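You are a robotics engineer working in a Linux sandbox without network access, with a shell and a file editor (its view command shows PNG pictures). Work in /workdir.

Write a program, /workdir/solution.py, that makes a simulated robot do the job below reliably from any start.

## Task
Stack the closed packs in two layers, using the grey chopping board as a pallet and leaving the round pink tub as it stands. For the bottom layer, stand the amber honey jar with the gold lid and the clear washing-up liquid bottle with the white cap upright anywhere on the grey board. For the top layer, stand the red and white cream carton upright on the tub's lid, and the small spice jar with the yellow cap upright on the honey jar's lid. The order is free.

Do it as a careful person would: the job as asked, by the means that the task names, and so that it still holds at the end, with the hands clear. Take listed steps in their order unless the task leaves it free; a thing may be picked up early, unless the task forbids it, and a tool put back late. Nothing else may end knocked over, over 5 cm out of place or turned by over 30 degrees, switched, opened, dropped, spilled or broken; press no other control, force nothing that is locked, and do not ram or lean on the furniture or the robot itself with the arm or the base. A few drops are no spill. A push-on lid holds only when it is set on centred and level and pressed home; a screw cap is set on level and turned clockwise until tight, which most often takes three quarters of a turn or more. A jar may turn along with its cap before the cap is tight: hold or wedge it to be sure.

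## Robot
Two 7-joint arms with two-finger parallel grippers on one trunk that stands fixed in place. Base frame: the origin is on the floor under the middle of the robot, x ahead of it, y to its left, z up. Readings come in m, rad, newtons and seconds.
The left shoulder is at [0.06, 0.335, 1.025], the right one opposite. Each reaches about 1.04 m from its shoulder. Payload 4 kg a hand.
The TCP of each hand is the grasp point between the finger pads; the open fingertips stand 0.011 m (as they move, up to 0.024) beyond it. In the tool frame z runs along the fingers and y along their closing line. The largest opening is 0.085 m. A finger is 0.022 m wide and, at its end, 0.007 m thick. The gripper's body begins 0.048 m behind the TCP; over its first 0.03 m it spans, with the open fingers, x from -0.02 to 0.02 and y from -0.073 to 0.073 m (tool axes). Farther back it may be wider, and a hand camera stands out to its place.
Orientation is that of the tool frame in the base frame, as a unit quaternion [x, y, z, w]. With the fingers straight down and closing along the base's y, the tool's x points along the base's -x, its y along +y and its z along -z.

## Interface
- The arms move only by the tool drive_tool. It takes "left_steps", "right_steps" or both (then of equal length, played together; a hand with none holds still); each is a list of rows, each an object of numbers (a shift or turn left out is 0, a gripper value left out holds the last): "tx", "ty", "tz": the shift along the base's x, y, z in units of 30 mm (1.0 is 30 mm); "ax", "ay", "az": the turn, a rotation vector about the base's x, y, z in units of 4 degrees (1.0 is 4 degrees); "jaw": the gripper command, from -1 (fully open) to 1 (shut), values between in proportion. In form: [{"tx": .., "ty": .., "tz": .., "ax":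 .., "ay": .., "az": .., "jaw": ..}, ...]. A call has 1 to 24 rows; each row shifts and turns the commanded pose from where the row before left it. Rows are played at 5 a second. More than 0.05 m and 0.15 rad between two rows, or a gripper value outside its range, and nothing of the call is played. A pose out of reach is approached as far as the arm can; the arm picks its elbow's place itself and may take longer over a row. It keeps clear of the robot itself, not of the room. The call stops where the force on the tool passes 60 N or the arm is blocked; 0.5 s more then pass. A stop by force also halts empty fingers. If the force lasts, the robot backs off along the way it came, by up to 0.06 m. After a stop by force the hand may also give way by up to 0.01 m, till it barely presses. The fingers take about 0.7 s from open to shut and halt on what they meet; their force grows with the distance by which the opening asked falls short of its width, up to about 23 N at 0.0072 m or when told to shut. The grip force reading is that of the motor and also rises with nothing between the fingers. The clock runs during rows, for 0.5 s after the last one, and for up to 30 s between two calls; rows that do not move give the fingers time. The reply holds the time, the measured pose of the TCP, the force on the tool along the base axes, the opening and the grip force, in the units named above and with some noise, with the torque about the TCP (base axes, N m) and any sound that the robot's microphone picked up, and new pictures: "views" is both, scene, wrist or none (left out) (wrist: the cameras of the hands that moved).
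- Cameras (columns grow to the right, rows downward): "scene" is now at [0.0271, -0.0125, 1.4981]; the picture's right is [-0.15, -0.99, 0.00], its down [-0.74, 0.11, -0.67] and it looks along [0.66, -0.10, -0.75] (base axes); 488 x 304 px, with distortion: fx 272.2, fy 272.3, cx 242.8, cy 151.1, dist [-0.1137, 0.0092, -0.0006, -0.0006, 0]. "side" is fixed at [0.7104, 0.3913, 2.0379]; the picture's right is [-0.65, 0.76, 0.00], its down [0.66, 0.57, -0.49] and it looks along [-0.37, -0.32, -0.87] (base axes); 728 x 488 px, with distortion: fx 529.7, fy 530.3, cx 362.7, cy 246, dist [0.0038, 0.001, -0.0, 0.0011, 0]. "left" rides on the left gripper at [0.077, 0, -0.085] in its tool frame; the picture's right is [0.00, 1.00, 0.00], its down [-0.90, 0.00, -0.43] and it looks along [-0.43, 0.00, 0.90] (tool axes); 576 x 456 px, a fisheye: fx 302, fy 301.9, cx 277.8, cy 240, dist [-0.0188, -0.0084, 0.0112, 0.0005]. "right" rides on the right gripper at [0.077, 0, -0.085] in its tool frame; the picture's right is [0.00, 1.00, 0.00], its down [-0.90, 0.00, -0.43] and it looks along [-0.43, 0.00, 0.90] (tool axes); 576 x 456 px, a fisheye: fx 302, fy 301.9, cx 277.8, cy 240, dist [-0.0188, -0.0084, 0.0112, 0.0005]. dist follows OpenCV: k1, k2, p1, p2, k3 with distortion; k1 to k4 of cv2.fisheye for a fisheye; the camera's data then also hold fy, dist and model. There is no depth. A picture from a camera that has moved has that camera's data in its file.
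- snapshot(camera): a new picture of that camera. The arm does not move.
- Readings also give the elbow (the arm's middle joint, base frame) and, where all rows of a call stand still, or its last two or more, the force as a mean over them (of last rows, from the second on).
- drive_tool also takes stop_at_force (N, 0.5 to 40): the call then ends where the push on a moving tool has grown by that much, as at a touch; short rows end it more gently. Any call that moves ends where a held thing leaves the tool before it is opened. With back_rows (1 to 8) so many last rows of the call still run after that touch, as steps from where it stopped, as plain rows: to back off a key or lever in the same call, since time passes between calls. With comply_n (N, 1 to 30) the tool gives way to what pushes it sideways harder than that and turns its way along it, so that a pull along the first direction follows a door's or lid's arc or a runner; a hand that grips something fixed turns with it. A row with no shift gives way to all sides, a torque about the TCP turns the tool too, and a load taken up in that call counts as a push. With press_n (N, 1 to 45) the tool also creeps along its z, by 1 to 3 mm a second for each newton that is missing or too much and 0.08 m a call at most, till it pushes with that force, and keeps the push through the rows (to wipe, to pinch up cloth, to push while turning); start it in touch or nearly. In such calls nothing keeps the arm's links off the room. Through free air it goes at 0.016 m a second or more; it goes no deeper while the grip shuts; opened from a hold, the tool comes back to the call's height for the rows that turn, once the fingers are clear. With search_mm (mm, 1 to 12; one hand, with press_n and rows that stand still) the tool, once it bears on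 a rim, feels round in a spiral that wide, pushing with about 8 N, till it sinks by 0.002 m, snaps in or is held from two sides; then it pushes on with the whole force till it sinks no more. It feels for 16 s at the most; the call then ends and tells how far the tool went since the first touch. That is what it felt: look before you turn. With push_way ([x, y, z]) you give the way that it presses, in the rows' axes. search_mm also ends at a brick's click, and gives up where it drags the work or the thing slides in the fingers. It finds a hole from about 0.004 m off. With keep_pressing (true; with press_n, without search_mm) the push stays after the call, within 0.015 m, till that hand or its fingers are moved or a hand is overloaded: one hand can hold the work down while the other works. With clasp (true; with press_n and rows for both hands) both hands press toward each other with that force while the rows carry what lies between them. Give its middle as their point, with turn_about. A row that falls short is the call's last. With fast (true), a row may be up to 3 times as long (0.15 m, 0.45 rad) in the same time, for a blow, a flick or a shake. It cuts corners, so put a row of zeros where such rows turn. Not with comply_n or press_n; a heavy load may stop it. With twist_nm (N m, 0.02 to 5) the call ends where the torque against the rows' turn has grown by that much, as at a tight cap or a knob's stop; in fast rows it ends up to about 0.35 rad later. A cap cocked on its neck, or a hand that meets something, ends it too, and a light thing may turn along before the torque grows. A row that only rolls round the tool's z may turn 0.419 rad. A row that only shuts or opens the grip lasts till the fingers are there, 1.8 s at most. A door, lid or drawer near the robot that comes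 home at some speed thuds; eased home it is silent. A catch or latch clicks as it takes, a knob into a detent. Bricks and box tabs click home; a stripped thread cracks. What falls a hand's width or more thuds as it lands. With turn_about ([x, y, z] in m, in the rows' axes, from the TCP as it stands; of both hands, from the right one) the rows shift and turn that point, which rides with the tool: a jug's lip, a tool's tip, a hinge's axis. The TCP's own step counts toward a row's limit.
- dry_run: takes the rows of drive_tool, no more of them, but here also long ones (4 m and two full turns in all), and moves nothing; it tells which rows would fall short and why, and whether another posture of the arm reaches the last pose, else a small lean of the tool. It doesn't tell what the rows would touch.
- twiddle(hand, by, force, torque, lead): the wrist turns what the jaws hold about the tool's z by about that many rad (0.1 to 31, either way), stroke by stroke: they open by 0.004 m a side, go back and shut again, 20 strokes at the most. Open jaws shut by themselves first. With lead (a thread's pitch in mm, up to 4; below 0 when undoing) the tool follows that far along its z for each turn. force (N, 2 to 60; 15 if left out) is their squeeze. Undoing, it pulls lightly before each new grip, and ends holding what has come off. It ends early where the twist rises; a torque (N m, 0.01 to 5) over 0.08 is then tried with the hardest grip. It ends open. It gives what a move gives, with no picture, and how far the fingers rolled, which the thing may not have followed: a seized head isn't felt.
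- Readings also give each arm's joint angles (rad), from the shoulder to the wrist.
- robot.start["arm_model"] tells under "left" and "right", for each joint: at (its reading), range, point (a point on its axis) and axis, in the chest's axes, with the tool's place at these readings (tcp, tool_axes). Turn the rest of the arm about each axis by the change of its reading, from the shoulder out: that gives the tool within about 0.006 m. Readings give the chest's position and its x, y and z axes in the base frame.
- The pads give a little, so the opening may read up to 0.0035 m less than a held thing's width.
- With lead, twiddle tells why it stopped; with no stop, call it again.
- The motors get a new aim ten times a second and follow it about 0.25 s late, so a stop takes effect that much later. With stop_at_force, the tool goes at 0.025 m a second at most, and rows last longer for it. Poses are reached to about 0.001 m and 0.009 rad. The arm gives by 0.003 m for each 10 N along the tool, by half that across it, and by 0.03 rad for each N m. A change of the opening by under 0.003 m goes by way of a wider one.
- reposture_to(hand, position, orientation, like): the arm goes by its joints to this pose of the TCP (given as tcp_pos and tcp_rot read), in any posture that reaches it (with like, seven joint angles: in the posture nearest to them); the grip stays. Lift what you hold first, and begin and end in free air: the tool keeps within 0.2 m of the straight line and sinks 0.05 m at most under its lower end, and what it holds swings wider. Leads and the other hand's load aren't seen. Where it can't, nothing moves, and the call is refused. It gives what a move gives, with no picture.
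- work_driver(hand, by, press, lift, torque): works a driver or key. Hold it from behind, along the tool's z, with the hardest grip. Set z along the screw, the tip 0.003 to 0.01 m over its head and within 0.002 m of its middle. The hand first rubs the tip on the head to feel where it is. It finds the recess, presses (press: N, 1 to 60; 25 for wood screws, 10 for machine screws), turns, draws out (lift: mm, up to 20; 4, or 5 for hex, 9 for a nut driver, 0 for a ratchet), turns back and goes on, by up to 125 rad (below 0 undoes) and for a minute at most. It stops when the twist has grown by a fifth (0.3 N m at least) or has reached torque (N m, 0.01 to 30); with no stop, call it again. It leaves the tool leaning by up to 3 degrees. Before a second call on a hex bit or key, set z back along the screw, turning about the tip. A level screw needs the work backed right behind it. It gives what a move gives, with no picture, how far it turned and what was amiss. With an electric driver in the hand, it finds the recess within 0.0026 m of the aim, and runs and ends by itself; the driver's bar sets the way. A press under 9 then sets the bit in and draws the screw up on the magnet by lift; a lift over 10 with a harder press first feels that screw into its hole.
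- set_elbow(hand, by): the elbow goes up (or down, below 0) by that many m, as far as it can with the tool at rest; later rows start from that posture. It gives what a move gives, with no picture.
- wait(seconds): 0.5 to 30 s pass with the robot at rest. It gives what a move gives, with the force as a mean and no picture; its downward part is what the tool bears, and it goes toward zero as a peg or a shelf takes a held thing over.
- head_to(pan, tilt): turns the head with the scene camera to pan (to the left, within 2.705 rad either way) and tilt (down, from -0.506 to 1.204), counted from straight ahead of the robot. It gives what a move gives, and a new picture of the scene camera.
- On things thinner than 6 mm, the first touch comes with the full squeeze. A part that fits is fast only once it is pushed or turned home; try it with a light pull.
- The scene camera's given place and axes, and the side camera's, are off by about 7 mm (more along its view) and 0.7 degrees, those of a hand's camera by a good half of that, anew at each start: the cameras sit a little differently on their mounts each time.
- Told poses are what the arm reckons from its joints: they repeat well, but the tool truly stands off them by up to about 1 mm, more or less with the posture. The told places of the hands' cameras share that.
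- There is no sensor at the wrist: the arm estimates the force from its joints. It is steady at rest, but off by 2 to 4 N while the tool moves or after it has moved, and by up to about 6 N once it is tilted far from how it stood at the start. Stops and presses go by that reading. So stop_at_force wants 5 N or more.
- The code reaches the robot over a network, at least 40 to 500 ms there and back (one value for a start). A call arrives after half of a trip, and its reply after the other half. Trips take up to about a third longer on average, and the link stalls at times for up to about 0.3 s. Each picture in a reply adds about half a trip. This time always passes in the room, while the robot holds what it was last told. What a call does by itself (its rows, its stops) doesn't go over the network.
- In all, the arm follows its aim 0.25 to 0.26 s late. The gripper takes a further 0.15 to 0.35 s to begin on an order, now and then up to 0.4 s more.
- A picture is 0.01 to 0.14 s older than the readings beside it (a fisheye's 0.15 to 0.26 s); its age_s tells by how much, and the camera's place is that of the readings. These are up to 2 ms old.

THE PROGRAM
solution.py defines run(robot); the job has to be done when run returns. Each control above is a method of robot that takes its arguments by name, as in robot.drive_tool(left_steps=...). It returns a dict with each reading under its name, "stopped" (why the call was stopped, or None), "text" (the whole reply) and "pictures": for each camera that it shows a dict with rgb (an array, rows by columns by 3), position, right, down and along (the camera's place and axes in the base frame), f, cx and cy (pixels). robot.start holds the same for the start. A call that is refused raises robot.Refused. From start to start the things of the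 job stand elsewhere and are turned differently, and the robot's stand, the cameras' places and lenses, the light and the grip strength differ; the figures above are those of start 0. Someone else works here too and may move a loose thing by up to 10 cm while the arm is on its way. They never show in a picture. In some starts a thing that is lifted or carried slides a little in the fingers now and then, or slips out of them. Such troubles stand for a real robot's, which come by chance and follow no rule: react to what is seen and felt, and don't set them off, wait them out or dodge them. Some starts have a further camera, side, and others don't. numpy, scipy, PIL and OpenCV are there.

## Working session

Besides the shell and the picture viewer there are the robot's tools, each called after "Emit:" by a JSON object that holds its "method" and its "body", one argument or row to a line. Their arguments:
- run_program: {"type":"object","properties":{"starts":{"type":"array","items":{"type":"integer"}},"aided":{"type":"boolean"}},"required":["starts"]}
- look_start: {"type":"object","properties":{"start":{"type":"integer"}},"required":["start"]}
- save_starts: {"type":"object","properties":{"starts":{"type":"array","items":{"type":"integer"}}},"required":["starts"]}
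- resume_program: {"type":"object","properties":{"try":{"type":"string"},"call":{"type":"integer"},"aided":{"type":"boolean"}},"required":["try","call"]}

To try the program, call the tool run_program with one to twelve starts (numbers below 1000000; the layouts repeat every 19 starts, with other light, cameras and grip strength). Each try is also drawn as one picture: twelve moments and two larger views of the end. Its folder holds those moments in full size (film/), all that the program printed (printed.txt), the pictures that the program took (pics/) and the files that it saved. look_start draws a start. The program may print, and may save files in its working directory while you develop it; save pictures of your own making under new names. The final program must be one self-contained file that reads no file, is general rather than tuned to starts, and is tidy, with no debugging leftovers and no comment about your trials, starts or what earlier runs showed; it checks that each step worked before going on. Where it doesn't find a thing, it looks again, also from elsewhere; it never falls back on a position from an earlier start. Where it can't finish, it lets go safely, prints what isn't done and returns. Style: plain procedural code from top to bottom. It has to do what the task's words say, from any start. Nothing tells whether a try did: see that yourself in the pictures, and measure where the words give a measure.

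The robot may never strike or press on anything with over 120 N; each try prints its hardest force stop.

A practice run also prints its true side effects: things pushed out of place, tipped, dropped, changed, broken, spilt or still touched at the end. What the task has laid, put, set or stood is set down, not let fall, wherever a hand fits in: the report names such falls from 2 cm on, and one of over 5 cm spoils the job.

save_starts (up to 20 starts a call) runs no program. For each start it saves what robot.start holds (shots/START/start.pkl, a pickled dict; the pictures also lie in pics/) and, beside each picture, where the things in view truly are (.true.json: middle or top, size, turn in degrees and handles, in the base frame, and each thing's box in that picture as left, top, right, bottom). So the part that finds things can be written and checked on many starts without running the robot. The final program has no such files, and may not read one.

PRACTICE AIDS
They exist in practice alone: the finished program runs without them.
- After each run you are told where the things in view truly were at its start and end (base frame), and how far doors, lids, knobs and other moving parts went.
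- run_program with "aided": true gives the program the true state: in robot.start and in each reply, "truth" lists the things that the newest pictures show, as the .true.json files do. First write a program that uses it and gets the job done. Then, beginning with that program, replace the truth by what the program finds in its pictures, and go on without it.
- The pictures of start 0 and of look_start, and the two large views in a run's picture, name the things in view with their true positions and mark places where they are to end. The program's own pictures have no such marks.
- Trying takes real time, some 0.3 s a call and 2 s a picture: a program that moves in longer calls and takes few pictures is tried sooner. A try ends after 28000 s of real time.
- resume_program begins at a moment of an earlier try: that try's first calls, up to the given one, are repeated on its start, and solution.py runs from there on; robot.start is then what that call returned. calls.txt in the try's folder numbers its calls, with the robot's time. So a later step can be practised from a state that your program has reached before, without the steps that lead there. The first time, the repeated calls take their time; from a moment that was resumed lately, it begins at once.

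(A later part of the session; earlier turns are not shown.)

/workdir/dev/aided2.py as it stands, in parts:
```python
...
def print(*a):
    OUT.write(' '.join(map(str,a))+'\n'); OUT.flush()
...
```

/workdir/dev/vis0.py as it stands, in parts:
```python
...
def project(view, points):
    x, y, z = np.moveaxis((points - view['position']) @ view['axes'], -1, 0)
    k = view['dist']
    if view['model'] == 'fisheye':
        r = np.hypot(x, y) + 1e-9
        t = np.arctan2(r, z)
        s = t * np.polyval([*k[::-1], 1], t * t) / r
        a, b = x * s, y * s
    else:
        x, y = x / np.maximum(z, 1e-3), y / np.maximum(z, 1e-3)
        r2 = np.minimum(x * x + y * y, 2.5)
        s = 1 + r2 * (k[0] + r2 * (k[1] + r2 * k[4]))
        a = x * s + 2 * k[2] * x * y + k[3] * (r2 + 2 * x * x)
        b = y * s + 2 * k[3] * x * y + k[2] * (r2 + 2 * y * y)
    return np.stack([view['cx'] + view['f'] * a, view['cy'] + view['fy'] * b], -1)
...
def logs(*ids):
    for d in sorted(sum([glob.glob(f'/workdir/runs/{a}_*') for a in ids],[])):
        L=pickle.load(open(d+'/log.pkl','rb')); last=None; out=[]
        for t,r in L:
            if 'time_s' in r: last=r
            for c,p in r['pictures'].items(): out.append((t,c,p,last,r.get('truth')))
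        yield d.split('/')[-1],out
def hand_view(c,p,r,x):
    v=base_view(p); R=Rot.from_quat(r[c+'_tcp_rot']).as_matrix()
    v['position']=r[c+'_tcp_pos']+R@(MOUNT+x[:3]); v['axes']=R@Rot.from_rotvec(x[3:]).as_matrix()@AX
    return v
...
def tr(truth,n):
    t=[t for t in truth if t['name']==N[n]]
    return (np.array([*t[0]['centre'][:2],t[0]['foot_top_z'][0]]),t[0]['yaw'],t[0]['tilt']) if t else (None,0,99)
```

```bash
cd /workdir/dev; cat > main.py <<'E'
"""Stack four packs in two layers on the grey chopping board.

Things are found by matching their outlines and colours to the pictures. Each pack is
gripped with the hand's camera on top, carried low in short legs with a look at the hold
after each, and set down by touch. Lengths are in metres; a place is [x, y, z of the
foot, turn about the upright in rad]; a hand's heading and pitch are in degrees.
"""
import cv2
import numpy as np
from scipy.optimize import least_squares
from scipy.spatial.transform import Rotation

UP = np.array([0.0, 0.0, 1.0])
SIDE = {'left': 1, 'right': -1}
SHOULDER = {hand: np.array([0.06, 0.335 * side, 1.025]) for hand, side in SIDE.items()}
WRIST_TO_TCP = 0.31
OPENING = 0.085
BENCH = 0.9
BOARD_TOP = BENCH + 0.008
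BOARD_HALF = np.array([0.1, 0.135])
TRAVEL_HEIGHT = 1.26
STAND_OFF = 0.1

# Poses of the left hand for looking over the bench (x, y, z, heading, pitch); the right mirrors them.
LOOKOUTS = [(0.46, 0.34, 1.31, -25, 48), (0.56, 0.22, 1.31, -10, 36), (0.42, 0.44, 1.29, -10, 42)]
CALIBRATION_POSE = (0.52, 0.34, 1.31, -15, 24)

# drums: round parts whose outline shows (radius, lower end, upper end, weight)
# tops:  rings of colour facing up (colour, radius, height)
# walls: bands of colour facing sideways (colour, radius, lower end, upper end)
# square: a square rim (half width, height)
THINGS = {
    'tub': dict(radius=0.078, height=0.106, drums=[(0.078, 0.097, 0.105, 1)],
                tops=[('pale', 0.06, 0.106), ('pale', 0.03, 0.106)], walls=[]),
    'bowl': dict(radius=0.148, height=0.095, drums=[(0.147, 0.091, 0.094, 1)],
                 tops=[('plain', 0.135, 0.094)], walls=[]),
    'roll': dict(radius=0.052, height=0.249, drums=[(0.052, 0.021, 0.249, 1), (0.021, 0.248, 0.249, 2)],
                 tops=[('pale', 0.04, 0.249), ('dark', 0.016, 0.249)], walls=[('pale', 0.052, 0.08, 0.23)]),
    'carton': dict(radius=0.04, height=0.136, drums=[(0.013, 0.126, 0.1355, 1)], square=(0.027, 0.122),
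                   tops=[('yellow', 0.008, 0.1355), ('red', 0.022, 0.122)], walls=[],
                   width=0.056, grip=0.1, pitches=(50, 42, 35, 58)),
    'bottle': dict(radius=0.031, height=0.216, drums=[(0.0155, 0.1935, 0.2155, 1), (0.03, 0.0045, 0.124, 0.3)],
                   tops=[('white', 0.011, 0.2155)],
                   walls=[('pale', 0.0155, 0.2, 0.213), ('grey', 0.029, 0.113, 0.124), ('plain', 0.03, 0.04, 0.11)],
                   width=0.061, grip=0.135, pitches=(22, 28, 16)),
    'honey': dict(radius=0.028, height=0.116, drums=[(0.0234, 0.101, 0.116, 1), (0.026, 0.003, 0.085, 0.4)],
                  tops=[('yellow', 0.018, 0.116)],
                  walls=[('dark', 0.0234, 0.104, 0.112), ('amber', 0.026, 0.03, 0.08)],
                  width=0.055, grip=0.075, pitches=(50, 42, 35, 58)),
    'spice': dict(radius=0.0215, height=0.103, drums=[(0.0192, 0.085, 0.1025, 1), (0.0215, 0.002, 0.075, 0.4)],
                  tops=[('yellow', 0.014, 0.1025)],
                  walls=[('yellow', 0.0192, 0.089, 0.099), ('dark', 0.021, 0.062, 0.076)],
                  width=0.042, grip=0.062, pitches=(50, 42, 35, 58)),
}
GOALS = {'bottle': 'board', 'carton': 'tub', 'honey': 'board', 'spice': 'honey'}
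SEEN = 0.3

# Edges of an open finger pad that its hand's camera sees (from, to, weight), in tool axes.
PAD_EDGES = [((0.011, 0.0435, 0.011), (0.011, 0.049, 0.011), 3),
             ((0.009, 0.0427, 0.011), (-0.009, 0.0427, 0.011), 1),
             ((-0.011, 0.0427, 0.009), (-0.011, 0.0427, -0.025), 1),
             ((0.011, 0.0439, 0.009), (0.011, 0.0439, -0.025), 1),
             ((0.011, 0.0493, 0.009), (0.011, 0.0493, -0.025), 1),
             ((0.011, 0.044, -0.0265), (0.011, 0.049, -0.0265), 1)]


# ---------------------------------------------------------------- pictures

def ramp(value, zero, one):
    return np.clip((value - zero) / (one - zero), 0, 1)


def colour_maps(rgb):
    """How well each pixel fits each colour, judged against the wood that fills the picture."""
    image = cv2.GaussianBlur(rgb.astype(np.float32), (0, 0), 0.8)
    high, low = image.max(2), image.min(2)
    neutral = image[(high > 70) & (high < 245) & (low > 0.75 * high)]
    if len(neutral):
        image /= np.median(neutral / neutral.mean(1, keepdims=True), 0)
    hsv = cv2.cvtColor(image / 255, cv2.COLOR_RGB2HSV)
    hue, sat, val = cv2.split(hsv)
    wood = hsv[(hue > 15) & (hue < 37) & (sat > 0.3) & (val > 0.45)]
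    wood_hue, _, wood_val = np.median(wood, 0) if len(wood) > 2000 else (28.0, 0.5, 0.85)
    hue, val = (hue - wood_hue + 180) % 360 - 180, val / wood_val
    plain = ramp(sat, 0.32, 0.2) * ramp(val, 0.2, 0.3)
    return {'yellow': ramp(hue, 4, 9) * ramp(hue, 60, 45) * ramp(sat, 0.12, 0.22) * ramp(val, 0.15, 0.25),
            'red': ramp(hue, -8, -13) * ramp(hue, -48, -38) * ramp(sat, 0.22, 0.35),
            'amber': ramp(abs(hue - 3), 15, 10) * ramp(sat, 0.35, 0.5) * ramp(val, 1.05, 0.92),
            'white': plain * ramp(val, 0.8, 0.95),
            'pale': plain * ramp(val, 0.6, 0.8),
            'grey': plain * ramp(val, 0.98, 0.85),
            'dark': ramp(val, 0.8, 0.62) * ramp(val, 0.02, 0.06),
            'plain': plain}


def edge_field(rgb, blur):
    """The direction of the edge at each pixel, as a doubled angle, of length 1 on a clear edge."""
    down, right = np.gradient(cv2.GaussianBlur(rgb.astype(np.float32), (0, 0), blur), axis=(0, 1))
    xx, yy, xy = (right * right).sum(2), (down * down).sum(2), (right * down).sum(2)
    size = 2 * int(2 * blur) + 1
    strongest = cv2.dilate(xx + yy, np.ones((size, size))) + (5 / blur) ** 2
    return np.dstack([xx - yy, 2 * xy]) / strongest[..., None]


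def camera_axes(picture):
    return np.column_stack([picture['right'], picture['down'], picture['along']])


def make_view(rig, camera, picture):
    view = dict(picture, camera=camera, axes=camera_axes(picture), colours=colour_maps(picture['rgb']),
                edges=[edge_field(picture['rgb'], blur) for blur in (1, 2.2, 5)])
    if camera in rig['mounts']:
        tcp, tool = pose_of(rig, camera)
        offset, axes = rig['mounts'][camera]
        view.update(position=tcp + tool @ offset, axes=tool @ axes)
    return view


def look(rig, camera):
    return make_view(rig, camera, rig['robot'].snapshot(camera=camera)['pictures'][camera])


def project(view, points):
    x, y, z = np.moveaxis((points - view['position']) @ view['axes'], -1, 0)
    k = view['dist']
    if view['model'] == 'fisheye':
        r = np.hypot(x, y) + 1e-9
        angle = np.arctan2(r, z)
        scale = angle * np.polyval([*k[::-1], 1], angle ** 2) / r
        a, b = x * scale, y * scale
    else:
        x, y = x / np.maximum(z, 1e-3), y / np.maximum(z, 1e-3)
        r2 = np.minimum(x * x + y * y, 2.5)
        scale = 1 + r2 * (k[0] + r2 * (k[1] + r2 * k[4]))
        a = x * scale + 2 * k[2] * x * y + k[3] * (r2 + 2 * x * x)
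        b = y * scale + 2 * k[3] * x * y + k[2] * (r2 + 2 * y * y)
    return np.stack([view['cx'] + view['f'] * a, view['cy'] + view['fy'] * b], -1)


def sample(image, pixels):
    rows = pixels.reshape(len(pixels), -1, 2).astype(np.float32)
    parts = [cv2.remap(image, rows[i:i + 30000], None, cv2.INTER_LINEAR) for i in range(0, len(rows), 30000)]
    return np.concatenate(parts).reshape(pixels.shape[:-1] + image.shape[2:])


def edge_match(view, outline, level):
    """The share of an outline, a list of (lines, weight) with one line for each guess, that lies on edges."""
    votes, total = 0, 1e-9
    for lines, weight in outline:
        pixels = project(view, lines)
        step = np.diff(pixels, axis=1)
        du, dv = step[..., 0], step[..., 1]
        length = np.hypot(du, dv) + 1e-6
        edge = sample(view['edges'][level], pixels[:, 1:] - step / 2)
        votes = votes + weight * ((edge[..., 0] * (dv * dv - du * du) - 2 * edge[..., 1] * du * dv) / length).sum(1)
        total = total + weight * length.sum(1)
    return votes / total


def colour_match(view, colour, points):
    return sample(view['colours'][colour], project(view, points)).mean(1)


def climb(score, start, spread, rounds, count):
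    """Maximise score, which rates many guesses at once, by drawing ever closer round the best ones."""
    random = np.random.default_rng(0)
    best, scatter = np.array([start], float), np.diag(np.square(spread))
    for _ in range(rounds):
        guesses = np.vstack([best, random.multivariate_normal(best[0], scatter, count)])
        values = score(guesses)
        best = guesses[np.argsort(-values)[:15]]
        scatter = 0.2 * scatter + np.cov(best.T)
    return best[0], values.max()


# ---------------------------------------------------------------- finding things

def turns(angles, axis=UP):
    return Rotation.from_rotvec(np.multiply.outer(angles, axis)).as_matrix()


def thing_match(name, view, feet, frames, rough):
    """Rate guesses of a thing's foot and axes against one view, from 0 to about 1."""
    thing = THINGS[name]
    eye = np.einsum('nij,ni->nj', frames, view['position'] - feet)
    toward, away = np.arctan2(eye[:, 1:2], eye[:, :1]), np.hypot(eye[:, :1], eye[:, 1:2]) + 1e-9

    def surface(radius, angle, height):
        local = np.stack(np.broadcast_arrays(radius * np.cos(angle), radius * np.sin(angle), height), -1)
        return feet[:, None] + local @ frames.transpose(0, 2, 1)

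    def half_seen(radius):
        return np.arccos(np.minimum(radius / away, 1))

    def side_on(radius, height):
        return ramp((away[:, 0] - radius) / (abs(eye[:, 2] - height) + 1e-9), 0.1, 0.4)

    outline = []
    for index, (radius, low, high, weight) in enumerate(thing['drums']):
        half = half_seen(radius)
        weight = weight * (side_on(radius, high) if index else 1)
        outline.append((surface(radius, toward + half * np.linspace(-1, 1, 13), low), weight))
        outline += [(surface(radius, toward + side * half, np.linspace(low, high, 7)), weight) for side in (-1, 1)]
        if high > thing['height'] - 0.01:
            outline.append((surface(radius, toward + np.pi + (np.pi - half) * np.linspace(-1, 1, 37), high), weight))
    if 'square' in thing:
        half, height = thing['square']
        angle = np.linspace(0, 2 * np.pi, 41)
        outline.append((surface(half / np.maximum(abs(np.cos(angle)), abs(np.sin(angle))), angle, height), 1))
    close = np.linalg.norm(eye[0] - thing['height'] * UP) < 0.2
    score = (0.1 + np.maximum(edge_match(view, outline, rough * (1 + close)), -0.09))
    for colour, radius, height in thing['tops']:
        score *= 0.02 + colour_match(view, colour, surface(radius, np.arange(12) * np.pi / 6, height))
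    for colour, radius, low, high in thing['walls']:
        points = surface(radius, toward + half_seen(radius) * np.tile([-0.5, 0, 0.5], 3),
                         np.repeat(np.linspace(low, high, 3), 3))
        score *= 1 - 0.7 * side_on(radius, high) * (1 - colour_match(view, colour, points))
    return score


def refine(name, views, place):
    """Fit an upright thing near a place. Gives the place and how well it fits."""
    def score(guesses, rough):
        frames = turns(guesses[:, 3])
        level = np.exp(-((guesses[:, 2] - place[2]) / 0.03) ** 2)
        return level * sum(thing_match(name, view, guesses[:, :3], frames, rough) for view in views)

    square = 'square' in THINGS[name]
    best, _ = climb(lambda g: score(g, True), place, [0.005, 0.005, 0.003, 0.4 * square], 4, 500)
    return climb(lambda g: score(g, False), best, [0.0015, 0.0015, 0.002, 0.04 * square], 8, 200)


def search(name, views, world, around=None, taken=()):
    """Look for an upright thing all over the bench, or close round a place, but not where others stand."""
    step = 0.005
    low, high = ((0.36, -0.65), (1.1, 0.7)) if around is None else (around[:2] - 0.04, around[:2] + 0.041)
    x, y = np.meshgrid(np.arange(low[0], high[0], step), np.arange(low[1], high[1], step))
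    feet = np.column_stack([x.ravel(), y.ravel(), np.full(x.size, (BENCH + BOARD_TOP) / 2)])
    for support in ('tub', 'honey'):
        if support in world and name in GOALS and support in ('tub', GOALS[name]):
            over = np.linalg.norm(feet[:, :2] - world[support][:2], axis=1) < THINGS[support]['radius']
            feet[over, 2] = top_of(support, world)[2]
    free = np.ones(len(feet), bool)
    for other, place in taken:
        apart = np.linalg.norm(feet[:, :2] - place[:2], axis=1) > THINGS[other]['radius'] + 0.005
        free &= apart | (abs(feet[:, 2] - place[2]) > 0.08)
    colour, radius, height = THINGS[name]['tops'][0]
    probes = np.array([[radius, 0, height], [-radius, 0, height], [0, radius, height], [0, -radius, height]])
    total = np.zeros(x.shape)
    for view in views:
        likely = free & (colour_match(view, colour, feet[:, None] + probes) > 0.4)
        scores = np.zeros(len(feet))
        if likely.any():
            scores[likely] = thing_match(name, view, feet[likely], turns(np.zeros(likely.sum())), True)
        scores = scores.reshape(x.shape)
        slack = 3 if view['camera'] in SIDE else 11
        total += 0.1 * scores + 0.9 * cv2.dilate(scores, np.ones((slack, slack)))
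    best = np.argmax(total.ravel() * free)
    place, fit = refine(name, [view for view in views if view['camera'] in SIDE], np.append(feet[best], 0))
    return place, fit if len(views) == 1 else (fit + total.ravel()[best]) / 3


def find_board(views, tub):
    """Fit the grey rectangle that the tub stands on."""
    corners = np.array([[1, 1, 0], [1, -1, 0], [-1, -1, 0], [-1, 1, 0], [1, 1, 0]])
    border = np.array([np.linspace(a, b, 14)[1:-1] for a, b in zip(corners, corners[1:])])

    def score(guesses, level):
        frames = turns(guesses[:, 2]).transpose(0, 2, 1)
        middles = np.column_stack([guesses[:, :2], np.full(len(guesses), BOARD_TOP)])[:, None]
        rim, inside, outside = [middles + (border.reshape(-1, 3) * np.append(BOARD_HALF + grow, 0)) @ frames
                                for grow in (0, -0.012, 0.012)]
        outline = [(line, 1) for line in np.split(rim, 4, axis=1)]
        return sum(edge_match(view, outline, level) + colour_match(view, 'grey', inside)
                   - colour_match(view, 'grey', outside) for view in views) / (2 * len(views))

    shifts = np.arange(-0.08, 0.081, 0.01)
    grid = np.stack(np.meshgrid(tub[0] + shifts, tub[1] + shifts, np.radians(np.arange(-90, 90, 7.5))), -1)
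    grid = grid.reshape(-1, 3)
    best, fit = climb(lambda g: score(g, 0), grid[np.argmax(score(grid, 1))], [0.005, 0.005, 0.05], 8, 200)
    return np.array([best[0], best[1], BOARD_TOP, best[2]]), fit


def find_all(views):
    """The places of the things that the views show; under 'clutter', the bowls and paper rolls."""
    world = {'clutter': []}
    for name in ('bowl', 'bowl', 'roll', 'roll'):
        place, fit = search(name, views, world, taken=world['clutter'])
        if fit > 0.6 * SEEN:
            world['clutter'].append((name, place))
    taken = list(world['clutter'])
    for name in ('tub', 'carton', 'bottle', 'honey', 'spice'):
        place, fit = search(name, views, world, taken=taken)
        if fit > SEEN:
            world[name] = place
            taken.append((name, place))
    if 'tub' in world:
        place, fit = find_board([view for view in views if view['camera'] in SIDE], world['tub'])
        if fit > 0.6 * SEEN:
            world['board'] = place
    return world


def top_of(name, world):
    return world[name][:3] + THINGS[name]['height'] * UP


def fit_mount(rig, hand, pictures):
    """Where a hand's camera truly sits, from how it sees its own open finger pads."""
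    start = rig['robot'].start
    tool = Rotation.from_quat(start[hand + '_tcp_rot']).as_matrix()
    offset = tool.T @ (start['pictures'][hand]['position'] - np.array(start[hand + '_tcp_pos']))
    axes = tool.T @ camera_axes(start['pictures'][hand])
    views = [dict(make_view(rig, hand, picture), position=np.zeros(3), axes=axes) for picture in pictures]
    edges = [(np.linspace(a, b, 9) * [1, side, 1] - offset, weight) for a, b, weight in PAD_EDGES for side in (-1, 1)]

    def score(guesses, level):
        frames = Rotation.from_rotvec(guesses[:, 3:]).as_matrix()
        outline = [((line - guesses[:, None, :3]) @ frames, weight) for line, weight in edges]
        return np.mean([edge_match(view, outline, level) for view in views], 0) - 160 * (guesses[:, 3:] ** 2).sum(1)

    best, _ = climb(lambda g: score(g, 1), np.zeros(6), [0.005, 0.004, 0.007, 0, 0, 0], 4, 4000)
    best, fit = climb(lambda g: score(g, 0), best, [0.0005] * 3 + [0.003] * 3, 16, 300)
    return (offset + best[:3], Rotation.from_rotvec(best[3:]).as_matrix() @ axes), fit


# ---------------------------------------------------------------- moving

def pose_of(rig, hand):
    reading = rig['reading']
    return np.array(reading[hand + '_tcp_pos']), Rotation.from_quat(reading[hand + '_tcp_rot']).as_matrix()
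E
cat > t4.py <<'E'
import sys,time,pickle
from vis0 import logs,tr
import main as M, numpy as np
np.set_printoptions(precision=1,suppress=True,linewidth=220)
rec=[]
o=M.search
def s(name,*a,**k):
    r=o(name,*a,**k); rec.append((name,*r)); return r
M.search=s
ob=M.find_board
def fb(*a):
    r=ob(*a); rec.append(('board',*r)); return r
M.find_board=fb
class R: pass
ST={}; MO={}
for d,L in logs(*sys.argv[1:]):
    rb=R(); rb.start=L[0][3]; rig=dict(robot=rb,mounts={})
    for h in M.SIDE:
        m,f=M.fit_mount(rig,h,[p for t,c,p,r,_ in L if c==h and t in('start','survey')]); rig['mounts'][h]=m; ST.setdefault('mount',[]).append((f,0,0))
    MO[d]=rig['mounts']
    for tag in('survey','carton survey','spice survey'):
        if tag!='survey' and d in('003_start6',) or tag=='spice survey' and d[9:] in('8','11','12'): continue
        views=[];T=[]
        for t,c,p,r,T_ in L:
            if t==tag: rig['reading']=r; views.append(M.make_view(rig,c,p)); T+=T_
        rec.clear(); t0=time.time(); w=M.find_all(views); dt=time.time()-t0
        b=[t_ for t_ in T+L[0][4] if t_['name']=='grey chopping board'][0]; b=np.r_[b.get('top',b.get('centre'))[:2],.908]
        seen=set()
        for n,pl,f in rec:
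            if n in seen: ST.setdefault(n+'2',[]).append((f,*(pl[:2]-b[:2])*1000)); continue
            seen.add(n)
            tp={'board':b,'tub':b+[0,.055,0],'bowl':b+[.143,-.245,-.008],'roll':b+[.129,.211,-.008]}.get(n)
            if tp is None: tp=tr(T,n)[0]
            if tp is None: continue
            if n in('bowl','roll'): _,pl,f=min([x for x in rec if x[0]==n],key=lambda x:np.linalg.norm(x[1][:3]-tp))
            e=(pl[:3]-tp)*1000; ST.setdefault(n,[]).append((f,np.hypot(*e[:2]),e[2]))
            if np.abs(e).max()>8 or f<.33 and n in M.GOALS: print(d,tag,n,e,round(f,2))
print(dt)
for n,a in ST.items():
    a=np.array(a); print(n,len(a),'fit',np.percentile(a[:,0]*100,[0,10,50,100]),'xy',np.percentile(a[:,1],[0,50,90,100]),'z',np.percentile(a[:,2],[0,50,100]))
pickle.dump(MO,open('mounts_'+sys.argv[1]+'.pkl','wb'))
E
export OMP_NUM_THREADS=1 OPENBLAS_NUM_THREADS=1; time python3 t4.py 004
```

```text
004_start10 spice survey honey [ 3.1  1.4 -2.8] 0.18
004_start10 spice survey spice [ 137.8   -4.4 -120.1] 0.16
004_start13 spice survey tub [445.2 112.2  -4.8] 0.55
004_start13 spice survey carton [  66.1  165.  -110.5] 0.13
004_start13 spice survey honey [ 1.9  1.5 -3.6] 0.27
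004_start13 spice survey spice [ 132.6   22.3 -122.1] 0.23
004_start13 spice survey board [416.8 249.5   0. ] 0.13
004_start14 survey honey [ 0.4  2.4 -0.4] 0.31
004_start14 spice survey honey [-0.   2.8 -3.1] 0.25
004_start14 spice survey spice [ 165.9   18.4 -121.7] 0.13
004_start15 spice survey tub [438.1 109.9  -1.4] 0.55
004_start15 spice survey carton [  62.3  159.1 -111.3] 0.13
004_start15 spice survey bottle [ 7.  14.2 -9.5] 0.42
004_start15 spice survey honey [ 24.3 -74.7  -1.4] 0.22
004_start15 spice survey spice [ 133.8   26.1 -123.5] 0.19
004_start15 spice survey board [388.3 241.2   0. ] 0.16
004_start16 spice survey honey [-0.5  1.9 -0.5] 0.25
004_start16 spice survey spice [   0.6    2.5 -111.4] 0.09
004_start17 survey carton [ 1.6 -1.6 -7.3] 0.24
004_start17 spice survey honey [ 3.5  2.2 -4. ] 0.21
004_start17 spice survey spice [ 137.1   26.1 -122.8] 0.17
004_start7 spice survey honey [ 1.5  0.5 -4.5] 0.24
004_start7 spice survey spice [ 139.3   21.7 -119.9] 0.19
004_start9 spice survey tub [439.4 109.5  -1.7] 0.57
004_start9 spice survey carton [ 160.2   35.2 -114.3] 0.04
004_start9 spice survey honey [ 2.4  0.5 -4.2] 0.21
004_start9 spice survey spice [ 139.9  -17.8 -118.6] 0.13
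004_start9 spice survey board [509.1 237.    0. ] 0.18
3.871605634689331
mount 24 fit [59.1 60.  63.  65.4] xy [0. 0. 0. 0.] z [0. 0. 0.]
bowl 33 fit [ 83.6  91.1  97.7 113.3] xy [1.  3.1 4.5 5.5] z [-0.3  2.9  5.1]
bowl2 33 fit [64.9 70.7 83.3 95.7] xy [331.7 344.6 348.  351.7] z [-471.6 -467.9 -463.1]
roll 33 fit [50.9 54.5 65.7 77.6] xy [0.2 1.5 2.5 3.8] z [-1.8  0.6  3.4]
roll2 33 fit [39.3 44.3 52.9 65. ] xy [201.2 204.7 207.1 208.7] z [523.  525.8 528.1]
tub 33 fit [ 54.7  57.3  75.6 121.6] xy [  0.7   2.1   4.5 459.2] z [-4.8 -0.9  3.1]
carton 33 fit [ 3.7 26.9 46.  72.2] xy [  0.    1.7   4.  177.7] z [-114.3   -0.3    4. ]
bottle 33 fit [ 41.8  50.3  69.6 109.2] xy [ 0.4  1.7  3.3 15.9] z [-9.5  1.1  4. ]
honey 33 fit [ 17.7  22.3  66.7 100.7] xy [ 0.3  1.9  2.8 78.6] z [-5.  -0.6  2.7]
spice 33 fit [ 8.9 16.3 80.5 98.6] xy [  0.2   1.5 139.3 166.9] z [-123.5   -1.3    5.6]
board 33 fit [13.4 44.2 52.6 64.4] xy [  0.3   2.1   4.1 561.6] z [0. 0. 0.]
real	2m28.643s
user	2m23.677s
sys	0m8.057s
```

```bash
cd /workdir && wc dev/*.py && cat dev/main.py
```

```text
  166   995  9076 dev/aided1.py
  200  1169 10612 dev/aided2.py
   42   184  2133 dev/common.py
   27   112  1764 dev/m1.py
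  331  2154 16913 dev/main.py
   10    52   526 dev/moved.py
   18    73  1051 dev/slides.py
   16    50   794 dev/t1.py
   38   112  2316 dev/t2.py
   32   106  2275 dev/t3.py
   41   154  2037 dev/t4.py
   77   453  4148 dev/vis0.py
  998  5614 53645 total
"""Stack four packs in two layers on the grey chopping board.

Things are found by matching their outlines and colours to the pictures. Each pack is
gripped with the hand's camera on top, carried low in short legs with a look at the hold
after each, and set down by touch. Lengths are in metres; a place is [x, y, z of the
foot, turn about the upright in rad]; a hand's heading and pitch are in degrees.
"""
import cv2
import numpy as np
from scipy.optimize import least_squares
from scipy.spatial.transform import Rotation

UP = np.array([0.0, 0.0, 1.0])
SIDE = {'left': 1, 'right': -1}
SHOULDER = {hand: np.array([0.06, 0.335 * side, 1.025]) for hand, side in SIDE.items()}
WRIST_TO_TCP = 0.31
OPENING = 0.085
BENCH = 0.9
BOARD_TOP = BENCH + 0.008
BOARD_HALF = np.array([0.1, 0.135])
TRAVEL_HEIGHT = 1.26
STAND_OFF = 0.1

# Poses of the left hand for looking over the bench (x, y, z, heading, pitch); the right mirrors them.
LOOKOUTS = [(0.46, 0.34, 1.31, -25, 48), (0.56, 0.22, 1.31, -10, 36), (0.42, 0.44, 1.29, -10, 42)]
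CALIBRATION_POSE = (0.52, 0.34, 1.31, -15, 24)

# drums: round parts whose outline shows (radius, lower end, upper end, weight)
# tops:  rings of colour facing up (colour, radius, height)
# walls: bands of colour facing sideways (colour, radius, lower end, upper end)
# square: a square rim (half width, height)
THINGS = {
    'tub': dict(radius=0.078, height=0.106, drums=[(0.078, 0.097, 0.105, 1)],
                tops=[('pale', 0.06, 0.106), ('pale', 0.03, 0.106)], walls=[]),
    'bowl': dict(radius=0.148, height=0.095, drums=[(0.147, 0.091, 0.094, 1)],
                 tops=[('plain', 0.135, 0.094)], walls=[]),
    'roll': dict(radius=0.052, height=0.249, drums=[(0.052, 0.021, 0.249, 1), (0.021, 0.248, 0.249, 2)],
                 tops=[('pale', 0.04, 0.249), ('dark', 0.016, 0.249)], walls=[('pale', 0.052, 0.08, 0.23)]),
    'carton': dict(radius=0.04, height=0.136, drums=[(0.013, 0.126, 0.1355, 1)], square=(0.027, 0.122),
                   tops=[('yellow', 0.008, 0.1355), ('red', 0.022, 0.122)], walls=[],
                   width=0.056, grip=0.1, pitches=(50, 42, 35, 58)),
    'bottle': dict(radius=0.031, height=0.216, drums=[(0.0155, 0.1935, 0.2155, 1), (0.03, 0.0045, 0.124, 0.3)],
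                   tops=[('white', 0.011, 0.2155)],
                   walls=[('pale', 0.0155, 0.2, 0.213), ('grey', 0.029, 0.113, 0.124), ('plain', 0.03, 0.04, 0.11)],
                   width=0.061, grip=0.135, pitches=(22, 28, 16)),
    'honey': dict(radius=0.028, height=0.116, drums=[(0.0234, 0.101, 0.116, 1), (0.026, 0.003, 0.085, 0.4)],
                  tops=[('yellow', 0.018, 0.116)],
                  walls=[('dark', 0.0234, 0.104, 0.112), ('amber', 0.026, 0.03, 0.08)],
                  width=0.055, grip=0.075, pitches=(50, 42, 35, 58)),
    'spice': dict(radius=0.0215, height=0.103, drums=[(0.0192, 0.085, 0.1025, 1), (0.0215, 0.002, 0.075, 0.4)],
                  tops=[('yellow', 0.014, 0.1025)],
                  walls=[('yellow', 0.0192, 0.089, 0.099), ('dark', 0.021, 0.062, 0.076)],
                  width=0.042, grip=0.062, pitches=(50, 42, 35, 58)),
}
GOALS = {'bottle': 'board', 'carton': 'tub', 'honey': 'board', 'spice': 'honey'}
SEEN = 0.3

# Edges of an open finger pad that its hand's camera sees (from, to, weight), in tool axes.
PAD_EDGES = [((0.011, 0.0435, 0.011), (0.011, 0.049, 0.011), 3),
             ((0.009, 0.0427, 0.011), (-0.009, 0.0427, 0.011), 1),
             ((-0.011, 0.0427, 0.009), (-0.011, 0.0427, -0.025), 1),
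             ((0.011, 0.0439, 0.009), (0.011, 0.0439, -0.025), 1),
             ((0.011, 0.0493, 0.009), (0.011, 0.0493, -0.025), 1),
             ((0.011, 0.044, -0.0265), (0.011, 0.049, -0.0265), 1)]


# ---------------------------------------------------------------- pictures

def ramp(value, zero, one):
    return np.clip((value - zero) / (one - zero), 0, 1)


def colour_maps(rgb):
    """How well each pixel fits each colour, judged against the wood that fills the picture."""
    image = cv2.GaussianBlur(rgb.astype(np.float32), (0, 0), 0.8)
    high, low = image.max(2), image.min(2)
    neutral = image[(high > 70) & (high < 245) & (low > 0.75 * high)]
    if len(neutral):
        image /= np.median(neutral / neutral.mean(1, keepdims=True), 0)
    hsv = cv2.cvtColor(image / 255, cv2.COLOR_RGB2HSV)
    hue, sat, val = cv2.split(hsv)
    wood = hsv[(hue > 15) & (hue < 37) & (sat > 0.3) & (val > 0.45)]
    wood_hue, _, wood_val = np.median(wood, 0) if len(wood) > 2000 else (28.0, 0.5, 0.85)
    hue, val = (hue - wood_hue + 180) % 360 - 180, val / wood_val
    plain = ramp(sat, 0.32, 0.2) * ramp(val, 0.2, 0.3)
    return {'yellow': ramp(hue, 4, 9) * ramp(hue, 60, 45) * ramp(sat, 0.12, 0.22) * ramp(val, 0.15, 0.25),
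            'red': ramp(hue, -8, -13) * ramp(hue, -48, -38) * ramp(sat, 0.22, 0.35),
            'amber': ramp(abs(hue - 3), 15, 10) * ramp(sat, 0.35, 0.5) * ramp(val, 1.05, 0.92),
            'white': plain * ramp(val, 0.8, 0.95),
            'pale': plain * ramp(val, 0.6, 0.8),
            'grey': plain * ramp(val, 0.98, 0.85),
            'dark': ramp(val, 0.8, 0.62) * ramp(val, 0.02, 0.06),
            'plain': plain}


def edge_field(rgb, blur):
    """The direction of the edge at each pixel, as a doubled angle, of length 1 on a clear edge."""
    down, right = np.gradient(cv2.GaussianBlur(rgb.astype(np.float32), (0, 0), blur), axis=(0, 1))
    xx, yy, xy = (right * right).sum(2), (down * down).sum(2), (right * down).sum(2)
    size = 2 * int(2 * blur) + 1
    strongest = cv2.dilate(xx + yy, np.ones((size, size))) + (5 / blur) ** 2
    return np.dstack([xx - yy, 2 * xy]) / strongest[..., None]


def camera_axes(picture):
    return np.column_stack([picture['right'], picture['down'], picture['along']])


def make_view(rig, camera, picture):
    view = dict(picture, camera=camera, axes=camera_axes(picture), colours=colour_maps(picture['rgb']),
                edges=[edge_field(picture['rgb'], blur) for blur in (1, 2.2, 5)])
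    if camera in rig['mounts']:
        tcp, tool = pose_of(rig, camera)
        offset, axes = rig['mounts'][camera]
        view.update(position=tcp + tool @ offset, axes=tool @ axes)
    return view


def look(rig, camera):
    return make_view(rig, camera, rig['robot'].snapshot(camera=camera)['pictures'][camera])


def project(view, points):
    x, y, z = np.moveaxis((points - view['position']) @ view['axes'], -1, 0)
    k = view['dist']
    if view['model'] == 'fisheye':
        r = np.hypot(x, y) + 1e-9
        angle = np.arctan2(r, z)
        scale = angle * np.polyval([*k[::-1], 1], angle ** 2) / r
        a, b = x * scale, y * scale
    else:
        x, y = x / np.maximum(z, 1e-3), y / np.maximum(z, 1e-3)
        r2 = np.minimum(x * x + y * y, 2.5)
        scale = 1 + r2 * (k[0] + r2 * (k[1] + r2 * k[4]))
        a = x * scale + 2 * k[2] * x * y + k[3] * (r2 + 2 * x * x)
        b = y * scale + 2 * k[3] * x * y + k[2] * (r2 + 2 * y * y)
    return np.stack([view['cx'] + view['f'] * a, view['cy'] + view['fy'] * b], -1)


def sample(image, pixels):
    rows = pixels.reshape(len(pixels), -1, 2).astype(np.float32)
    parts = [cv2.remap(image, rows[i:i + 30000], None, cv2.INTER_LINEAR) for i in range(0, len(rows), 30000)]
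    return np.concatenate(parts).reshape(pixels.shape[:-1] + image.shape[2:])


def edge_match(view, outline, level):
    """The share of an outline, a list of (lines, weight) with one line for each guess, that lies on edges."""
    votes, total = 0, 1e-9
    for lines, weight in outline:
        pixels = project(view, lines)
        step = np.diff(pixels, axis=1)
        du, dv = step[..., 0], step[..., 1]
        length = np.hypot(du, dv) + 1e-6
        edge = sample(view['edges'][level], pixels[:, 1:] - step / 2)
        votes = votes + weight * ((edge[..., 0] * (dv * dv - du * du) - 2 * edge[..., 1] * du * dv) / length).sum(1)
        total = total + weight * length.sum(1)
    return votes / total


def colour_match(view, colour, points):
    return sample(view['colours'][colour], project(view, points)).mean(1)


def climb(score, start, spread, rounds, count):
    """Maximise score, which rates many guesses at once, by drawing ever closer round the best ones."""
    random = np.random.default_rng(0)
    best, scatter = np.array([start], float), np.diag(np.square(spread))
    for _ in range(rounds):
        guesses = np.vstack([best, random.multivariate_normal(best[0], scatter, count)])
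        values = score(guesses)
        best = guesses[np.argsort(-values)[:15]]
        scatter = 0.2 * scatter + np.cov(best.T)
    return best[0], values.max()


# ---------------------------------------------------------------- finding things

def turns(angles, axis=UP):
    return Rotation.from_rotvec(np.multiply.outer(angles, axis)).as_matrix()


def thing_match(name, view, feet, frames, rough):
    """Rate guesses of a thing's foot and axes against one view, from 0 to about 1."""
    thing = THINGS[name]
    eye = np.einsum('nij,ni->nj', frames, view['position'] - feet)
    toward, away = np.arctan2(eye[:, 1:2], eye[:, :1]), np.hypot(eye[:, :1], eye[:, 1:2]) + 1e-9

    def surface(radius, angle, height):
        local = np.stack(np.broadcast_arrays(radius * np.cos(angle), radius * np.sin(angle), height), -1)
        return feet[:, None] + local @ frames.transpose(0, 2, 1)

    def half_seen(radius):
        return np.arccos(np.minimum(radius / away, 1))

    def side_on(radius, height):
        return ramp((away[:, 0] - radius) / (abs(eye[:, 2] - height) + 1e-9), 0.1, 0.4)

    outline = []
    for index, (radius, low, high, weight) in enumerate(thing['drums']):
        half = half_seen(radius)
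        weight = weight * (side_on(radius, high) if index else 1)
        outline.append((surface(radius, toward + half * np.linspace(-1, 1, 13), low), weight))
        outline += [(surface(radius, toward + side * half, np.linspace(low, high, 7)), weight) for side in (-1, 1)]
        if high > thing['height'] - 0.01:
            outline.append((surface(radius, toward + np.pi + (np.pi - half) * np.linspace(-1, 1, 37), high), weight))
    if 'square' in thing:
        half, height = thing['square']
        angle = np.linspace(0, 2 * np.pi, 41)
        outline.append((surface(half / np.maximum(abs(np.cos(angle)), abs(np.sin(angle))), angle, height), 1))
    close = np.linalg.norm(eye[0] - thing['height'] * UP) < 0.2
    score = (0.1 + np.maximum(edge_match(view, outline, rough * (1 + close)), -0.09))
    for colour, radius, height in thing['tops']:
        score *= 0.02 + colour_match(view, colour, surface(radius, np.arange(12) * np.pi / 6, height))
    for colour, radius, low, high in thing['walls']:
        points = surface(radius, toward + half_seen(radius) * np.tile([-0.5, 0, 0.5], 3),
                         np.repeat(np.linspace(low, high, 3), 3))
        score *= 1 - 0.7 * side_on(radius, high) * (1 - colour_match(view, colour, points))
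    return score


def refine(name, views, place):
    """Fit an upright thing near a place. Gives the place and how well it fits."""
    def score(guesses, rough):
        frames = turns(guesses[:, 3])
        level = np.exp(-((guesses[:, 2] - place[2]) / 0.03) ** 2)
        return level * sum(thing_match(name, view, guesses[:, :3], frames, rough) for view in views)

    square = 'square' in THINGS[name]
    best, _ = climb(lambda g: score(g, True), place, [0.005, 0.005, 0.003, 0.4 * square], 4, 500)
    return climb(lambda g: score(g, False), best, [0.0015, 0.0015, 0.002, 0.04 * square], 8, 200)


def search(name, views, world, around=None, taken=()):
    """Look for an upright thing all over the bench, or close round a place, but not where others stand."""
    step = 0.005
    low, high = ((0.36, -0.65), (1.1, 0.7)) if around is None else (around[:2] - 0.04, around[:2] + 0.041)
    x, y = np.meshgrid(np.arange(low[0], high[0], step), np.arange(low[1], high[1], step))
    feet = np.column_stack([x.ravel(), y.ravel(), np.full(x.size, (BENCH + BOARD_TOP) / 2)])
    for support in ('tub', 'honey'):
        if support in world and name in GOALS and support in ('tub', GOALS[name]):
            over = np.linalg.norm(feet[:, :2] - world[support][:2], axis=1) < THINGS[support]['radius']
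            feet[over, 2] = top_of(support, world)[2]
    free = np.ones(len(feet), bool)
    for other, place in taken:
        apart = np.linalg.norm(feet[:, :2] - place[:2], axis=1) > THINGS[other]['radius'] + 0.005
        free &= apart | (abs(feet[:, 2] - place[2]) > 0.08)
    colour, radius, height = THINGS[name]['tops'][0]
    probes = np.array([[radius, 0, height], [-radius, 0, height], [0, radius, height], [0, -radius, height]])
    total = np.zeros(x.shape)
    for view in views:
        likely = free & (colour_match(view, colour, feet[:, None] + probes) > 0.4)
        scores = np.zeros(len(feet))
        if likely.any():
            scores[likely] = thing_match(name, view, feet[likely], turns(np.zeros(likely.sum())), True)
        scores = scores.reshape(x.shape)
        slack = 3 if view['camera'] in SIDE else 11
        total += 0.1 * scores + 0.9 * cv2.dilate(scores, np.ones((slack, slack)))
    best = np.argmax(total.ravel() * free)
    place, fit = refine(name, [view for view in views if view['camera'] in SIDE], np.append(feet[best], 0))
    return place, fit if len(views) == 1 else (fit + total.ravel()[best]) / 3


def find_board(views, tub):
    """Fit the grey rectangle that the tub stands on."""
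    corners = np.array([[1, 1, 0], [1, -1, 0], [-1, -1, 0], [-1, 1, 0], [1, 1, 0]])
    border = np.array([np.linspace(a, b, 14)[1:-1] for a, b in zip(corners, corners[1:])])

    def score(guesses, level):
        frames = turns(guesses[:, 2]).transpose(0, 2, 1)
        middles = np.column_stack([guesses[:, :2], np.full(len(guesses), BOARD_TOP)])[:, None]
        rim, inside, outside = [middles + (border.reshape(-1, 3) * np.append(BOARD_HALF + grow, 0)) @ frames
                                for grow in (0, -0.012, 0.012)]
        outline = [(line, 1) for line in np.split(rim, 4, axis=1)]
        return sum(edge_match(view, outline, level) + colour_match(view, 'grey', inside)
                   - colour_match(view, 'grey', outside) for view in views) / (2 * len(views))

    shifts = np.arange(-0.08, 0.081, 0.01)
    grid = np.stack(np.meshgrid(tub[0] + shifts, tub[1] + shifts, np.radians(np.arange(-90, 90, 7.5))), -1)
    grid = grid.reshape(-1, 3)
    best, fit = climb(lambda g: score(g, 0), grid[np.argmax(score(grid, 1))], [0.005, 0.005, 0.05], 8, 200)
    return np.array([best[0], best[1], BOARD_TOP, best[2]]), fit


def find_all(views):
    """The places of the things that the views show; under 'clutter', the bowls and paper rolls."""
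    world = {'clutter': []}
    for name in ('bowl', 'bowl', 'roll', 'roll'):
        place, fit = search(name, views, world, taken=world['clutter'])
        if fit > 0.6 * SEEN:
            world['clutter'].append((name, place))
    taken = list(world['clutter'])
    for name in ('tub', 'carton', 'bottle', 'honey', 'spice'):
        place, fit = search(name, views, world, taken=taken)
        if fit > SEEN:
            world[name] = place
            taken.append((name, place))
    if 'tub' in world:
        place, fit = find_board([view for view in views if view['camera'] in SIDE], world['tub'])
        if fit > 0.6 * SEEN:
            world['board'] = place
    return world


def top_of(name, world):
    return world[name][:3] + THINGS[name]['height'] * UP


def fit_mount(rig, hand, pictures):
    """Where a hand's camera truly sits, from how it sees its own open finger pads."""
    start = rig['robot'].start
    tool = Rotation.from_quat(start[hand + '_tcp_rot']).as_matrix()
    offset = tool.T @ (start['pictures'][hand]['position'] - np.array(start[hand + '_tcp_pos']))
    axes = tool.T @ camera_axes(start['pictures'][hand])
    views = [dict(make_view(rig, hand, picture), position=np.zeros(3), axes=axes) for picture in pictures]
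    edges = [(np.linspace(a, b, 9) * [1, side, 1] - offset, weight) for a, b, weight in PAD_EDGES for side in (-1, 1)]

    def score(guesses, level):
        frames = Rotation.from_rotvec(guesses[:, 3:]).as_matrix()
        outline = [((line - guesses[:, None, :3]) @ frames, weight) for line, weight in edges]
        return np.mean([edge_match(view, outline, level) for view in views], 0) - 160 * (guesses[:, 3:] ** 2).sum(1)

    best, _ = climb(lambda g: score(g, 1), np.zeros(6), [0.005, 0.004, 0.007, 0, 0, 0], 4, 4000)
    best, fit = climb(lambda g: score(g, 0), best, [0.0005] * 3 + [0.003] * 3, 16, 300)
    return (offset + best[:3], Rotation.from_rotvec(best[3:]).as_matrix() @ axes), fit


# ---------------------------------------------------------------- moving

def pose_of(rig, hand):
    reading = rig['reading']
    return np.array(reading[hand + '_tcp_pos']), Rotation.from_quat(reading[hand + '_tcp_rot']).as_matrix()
```

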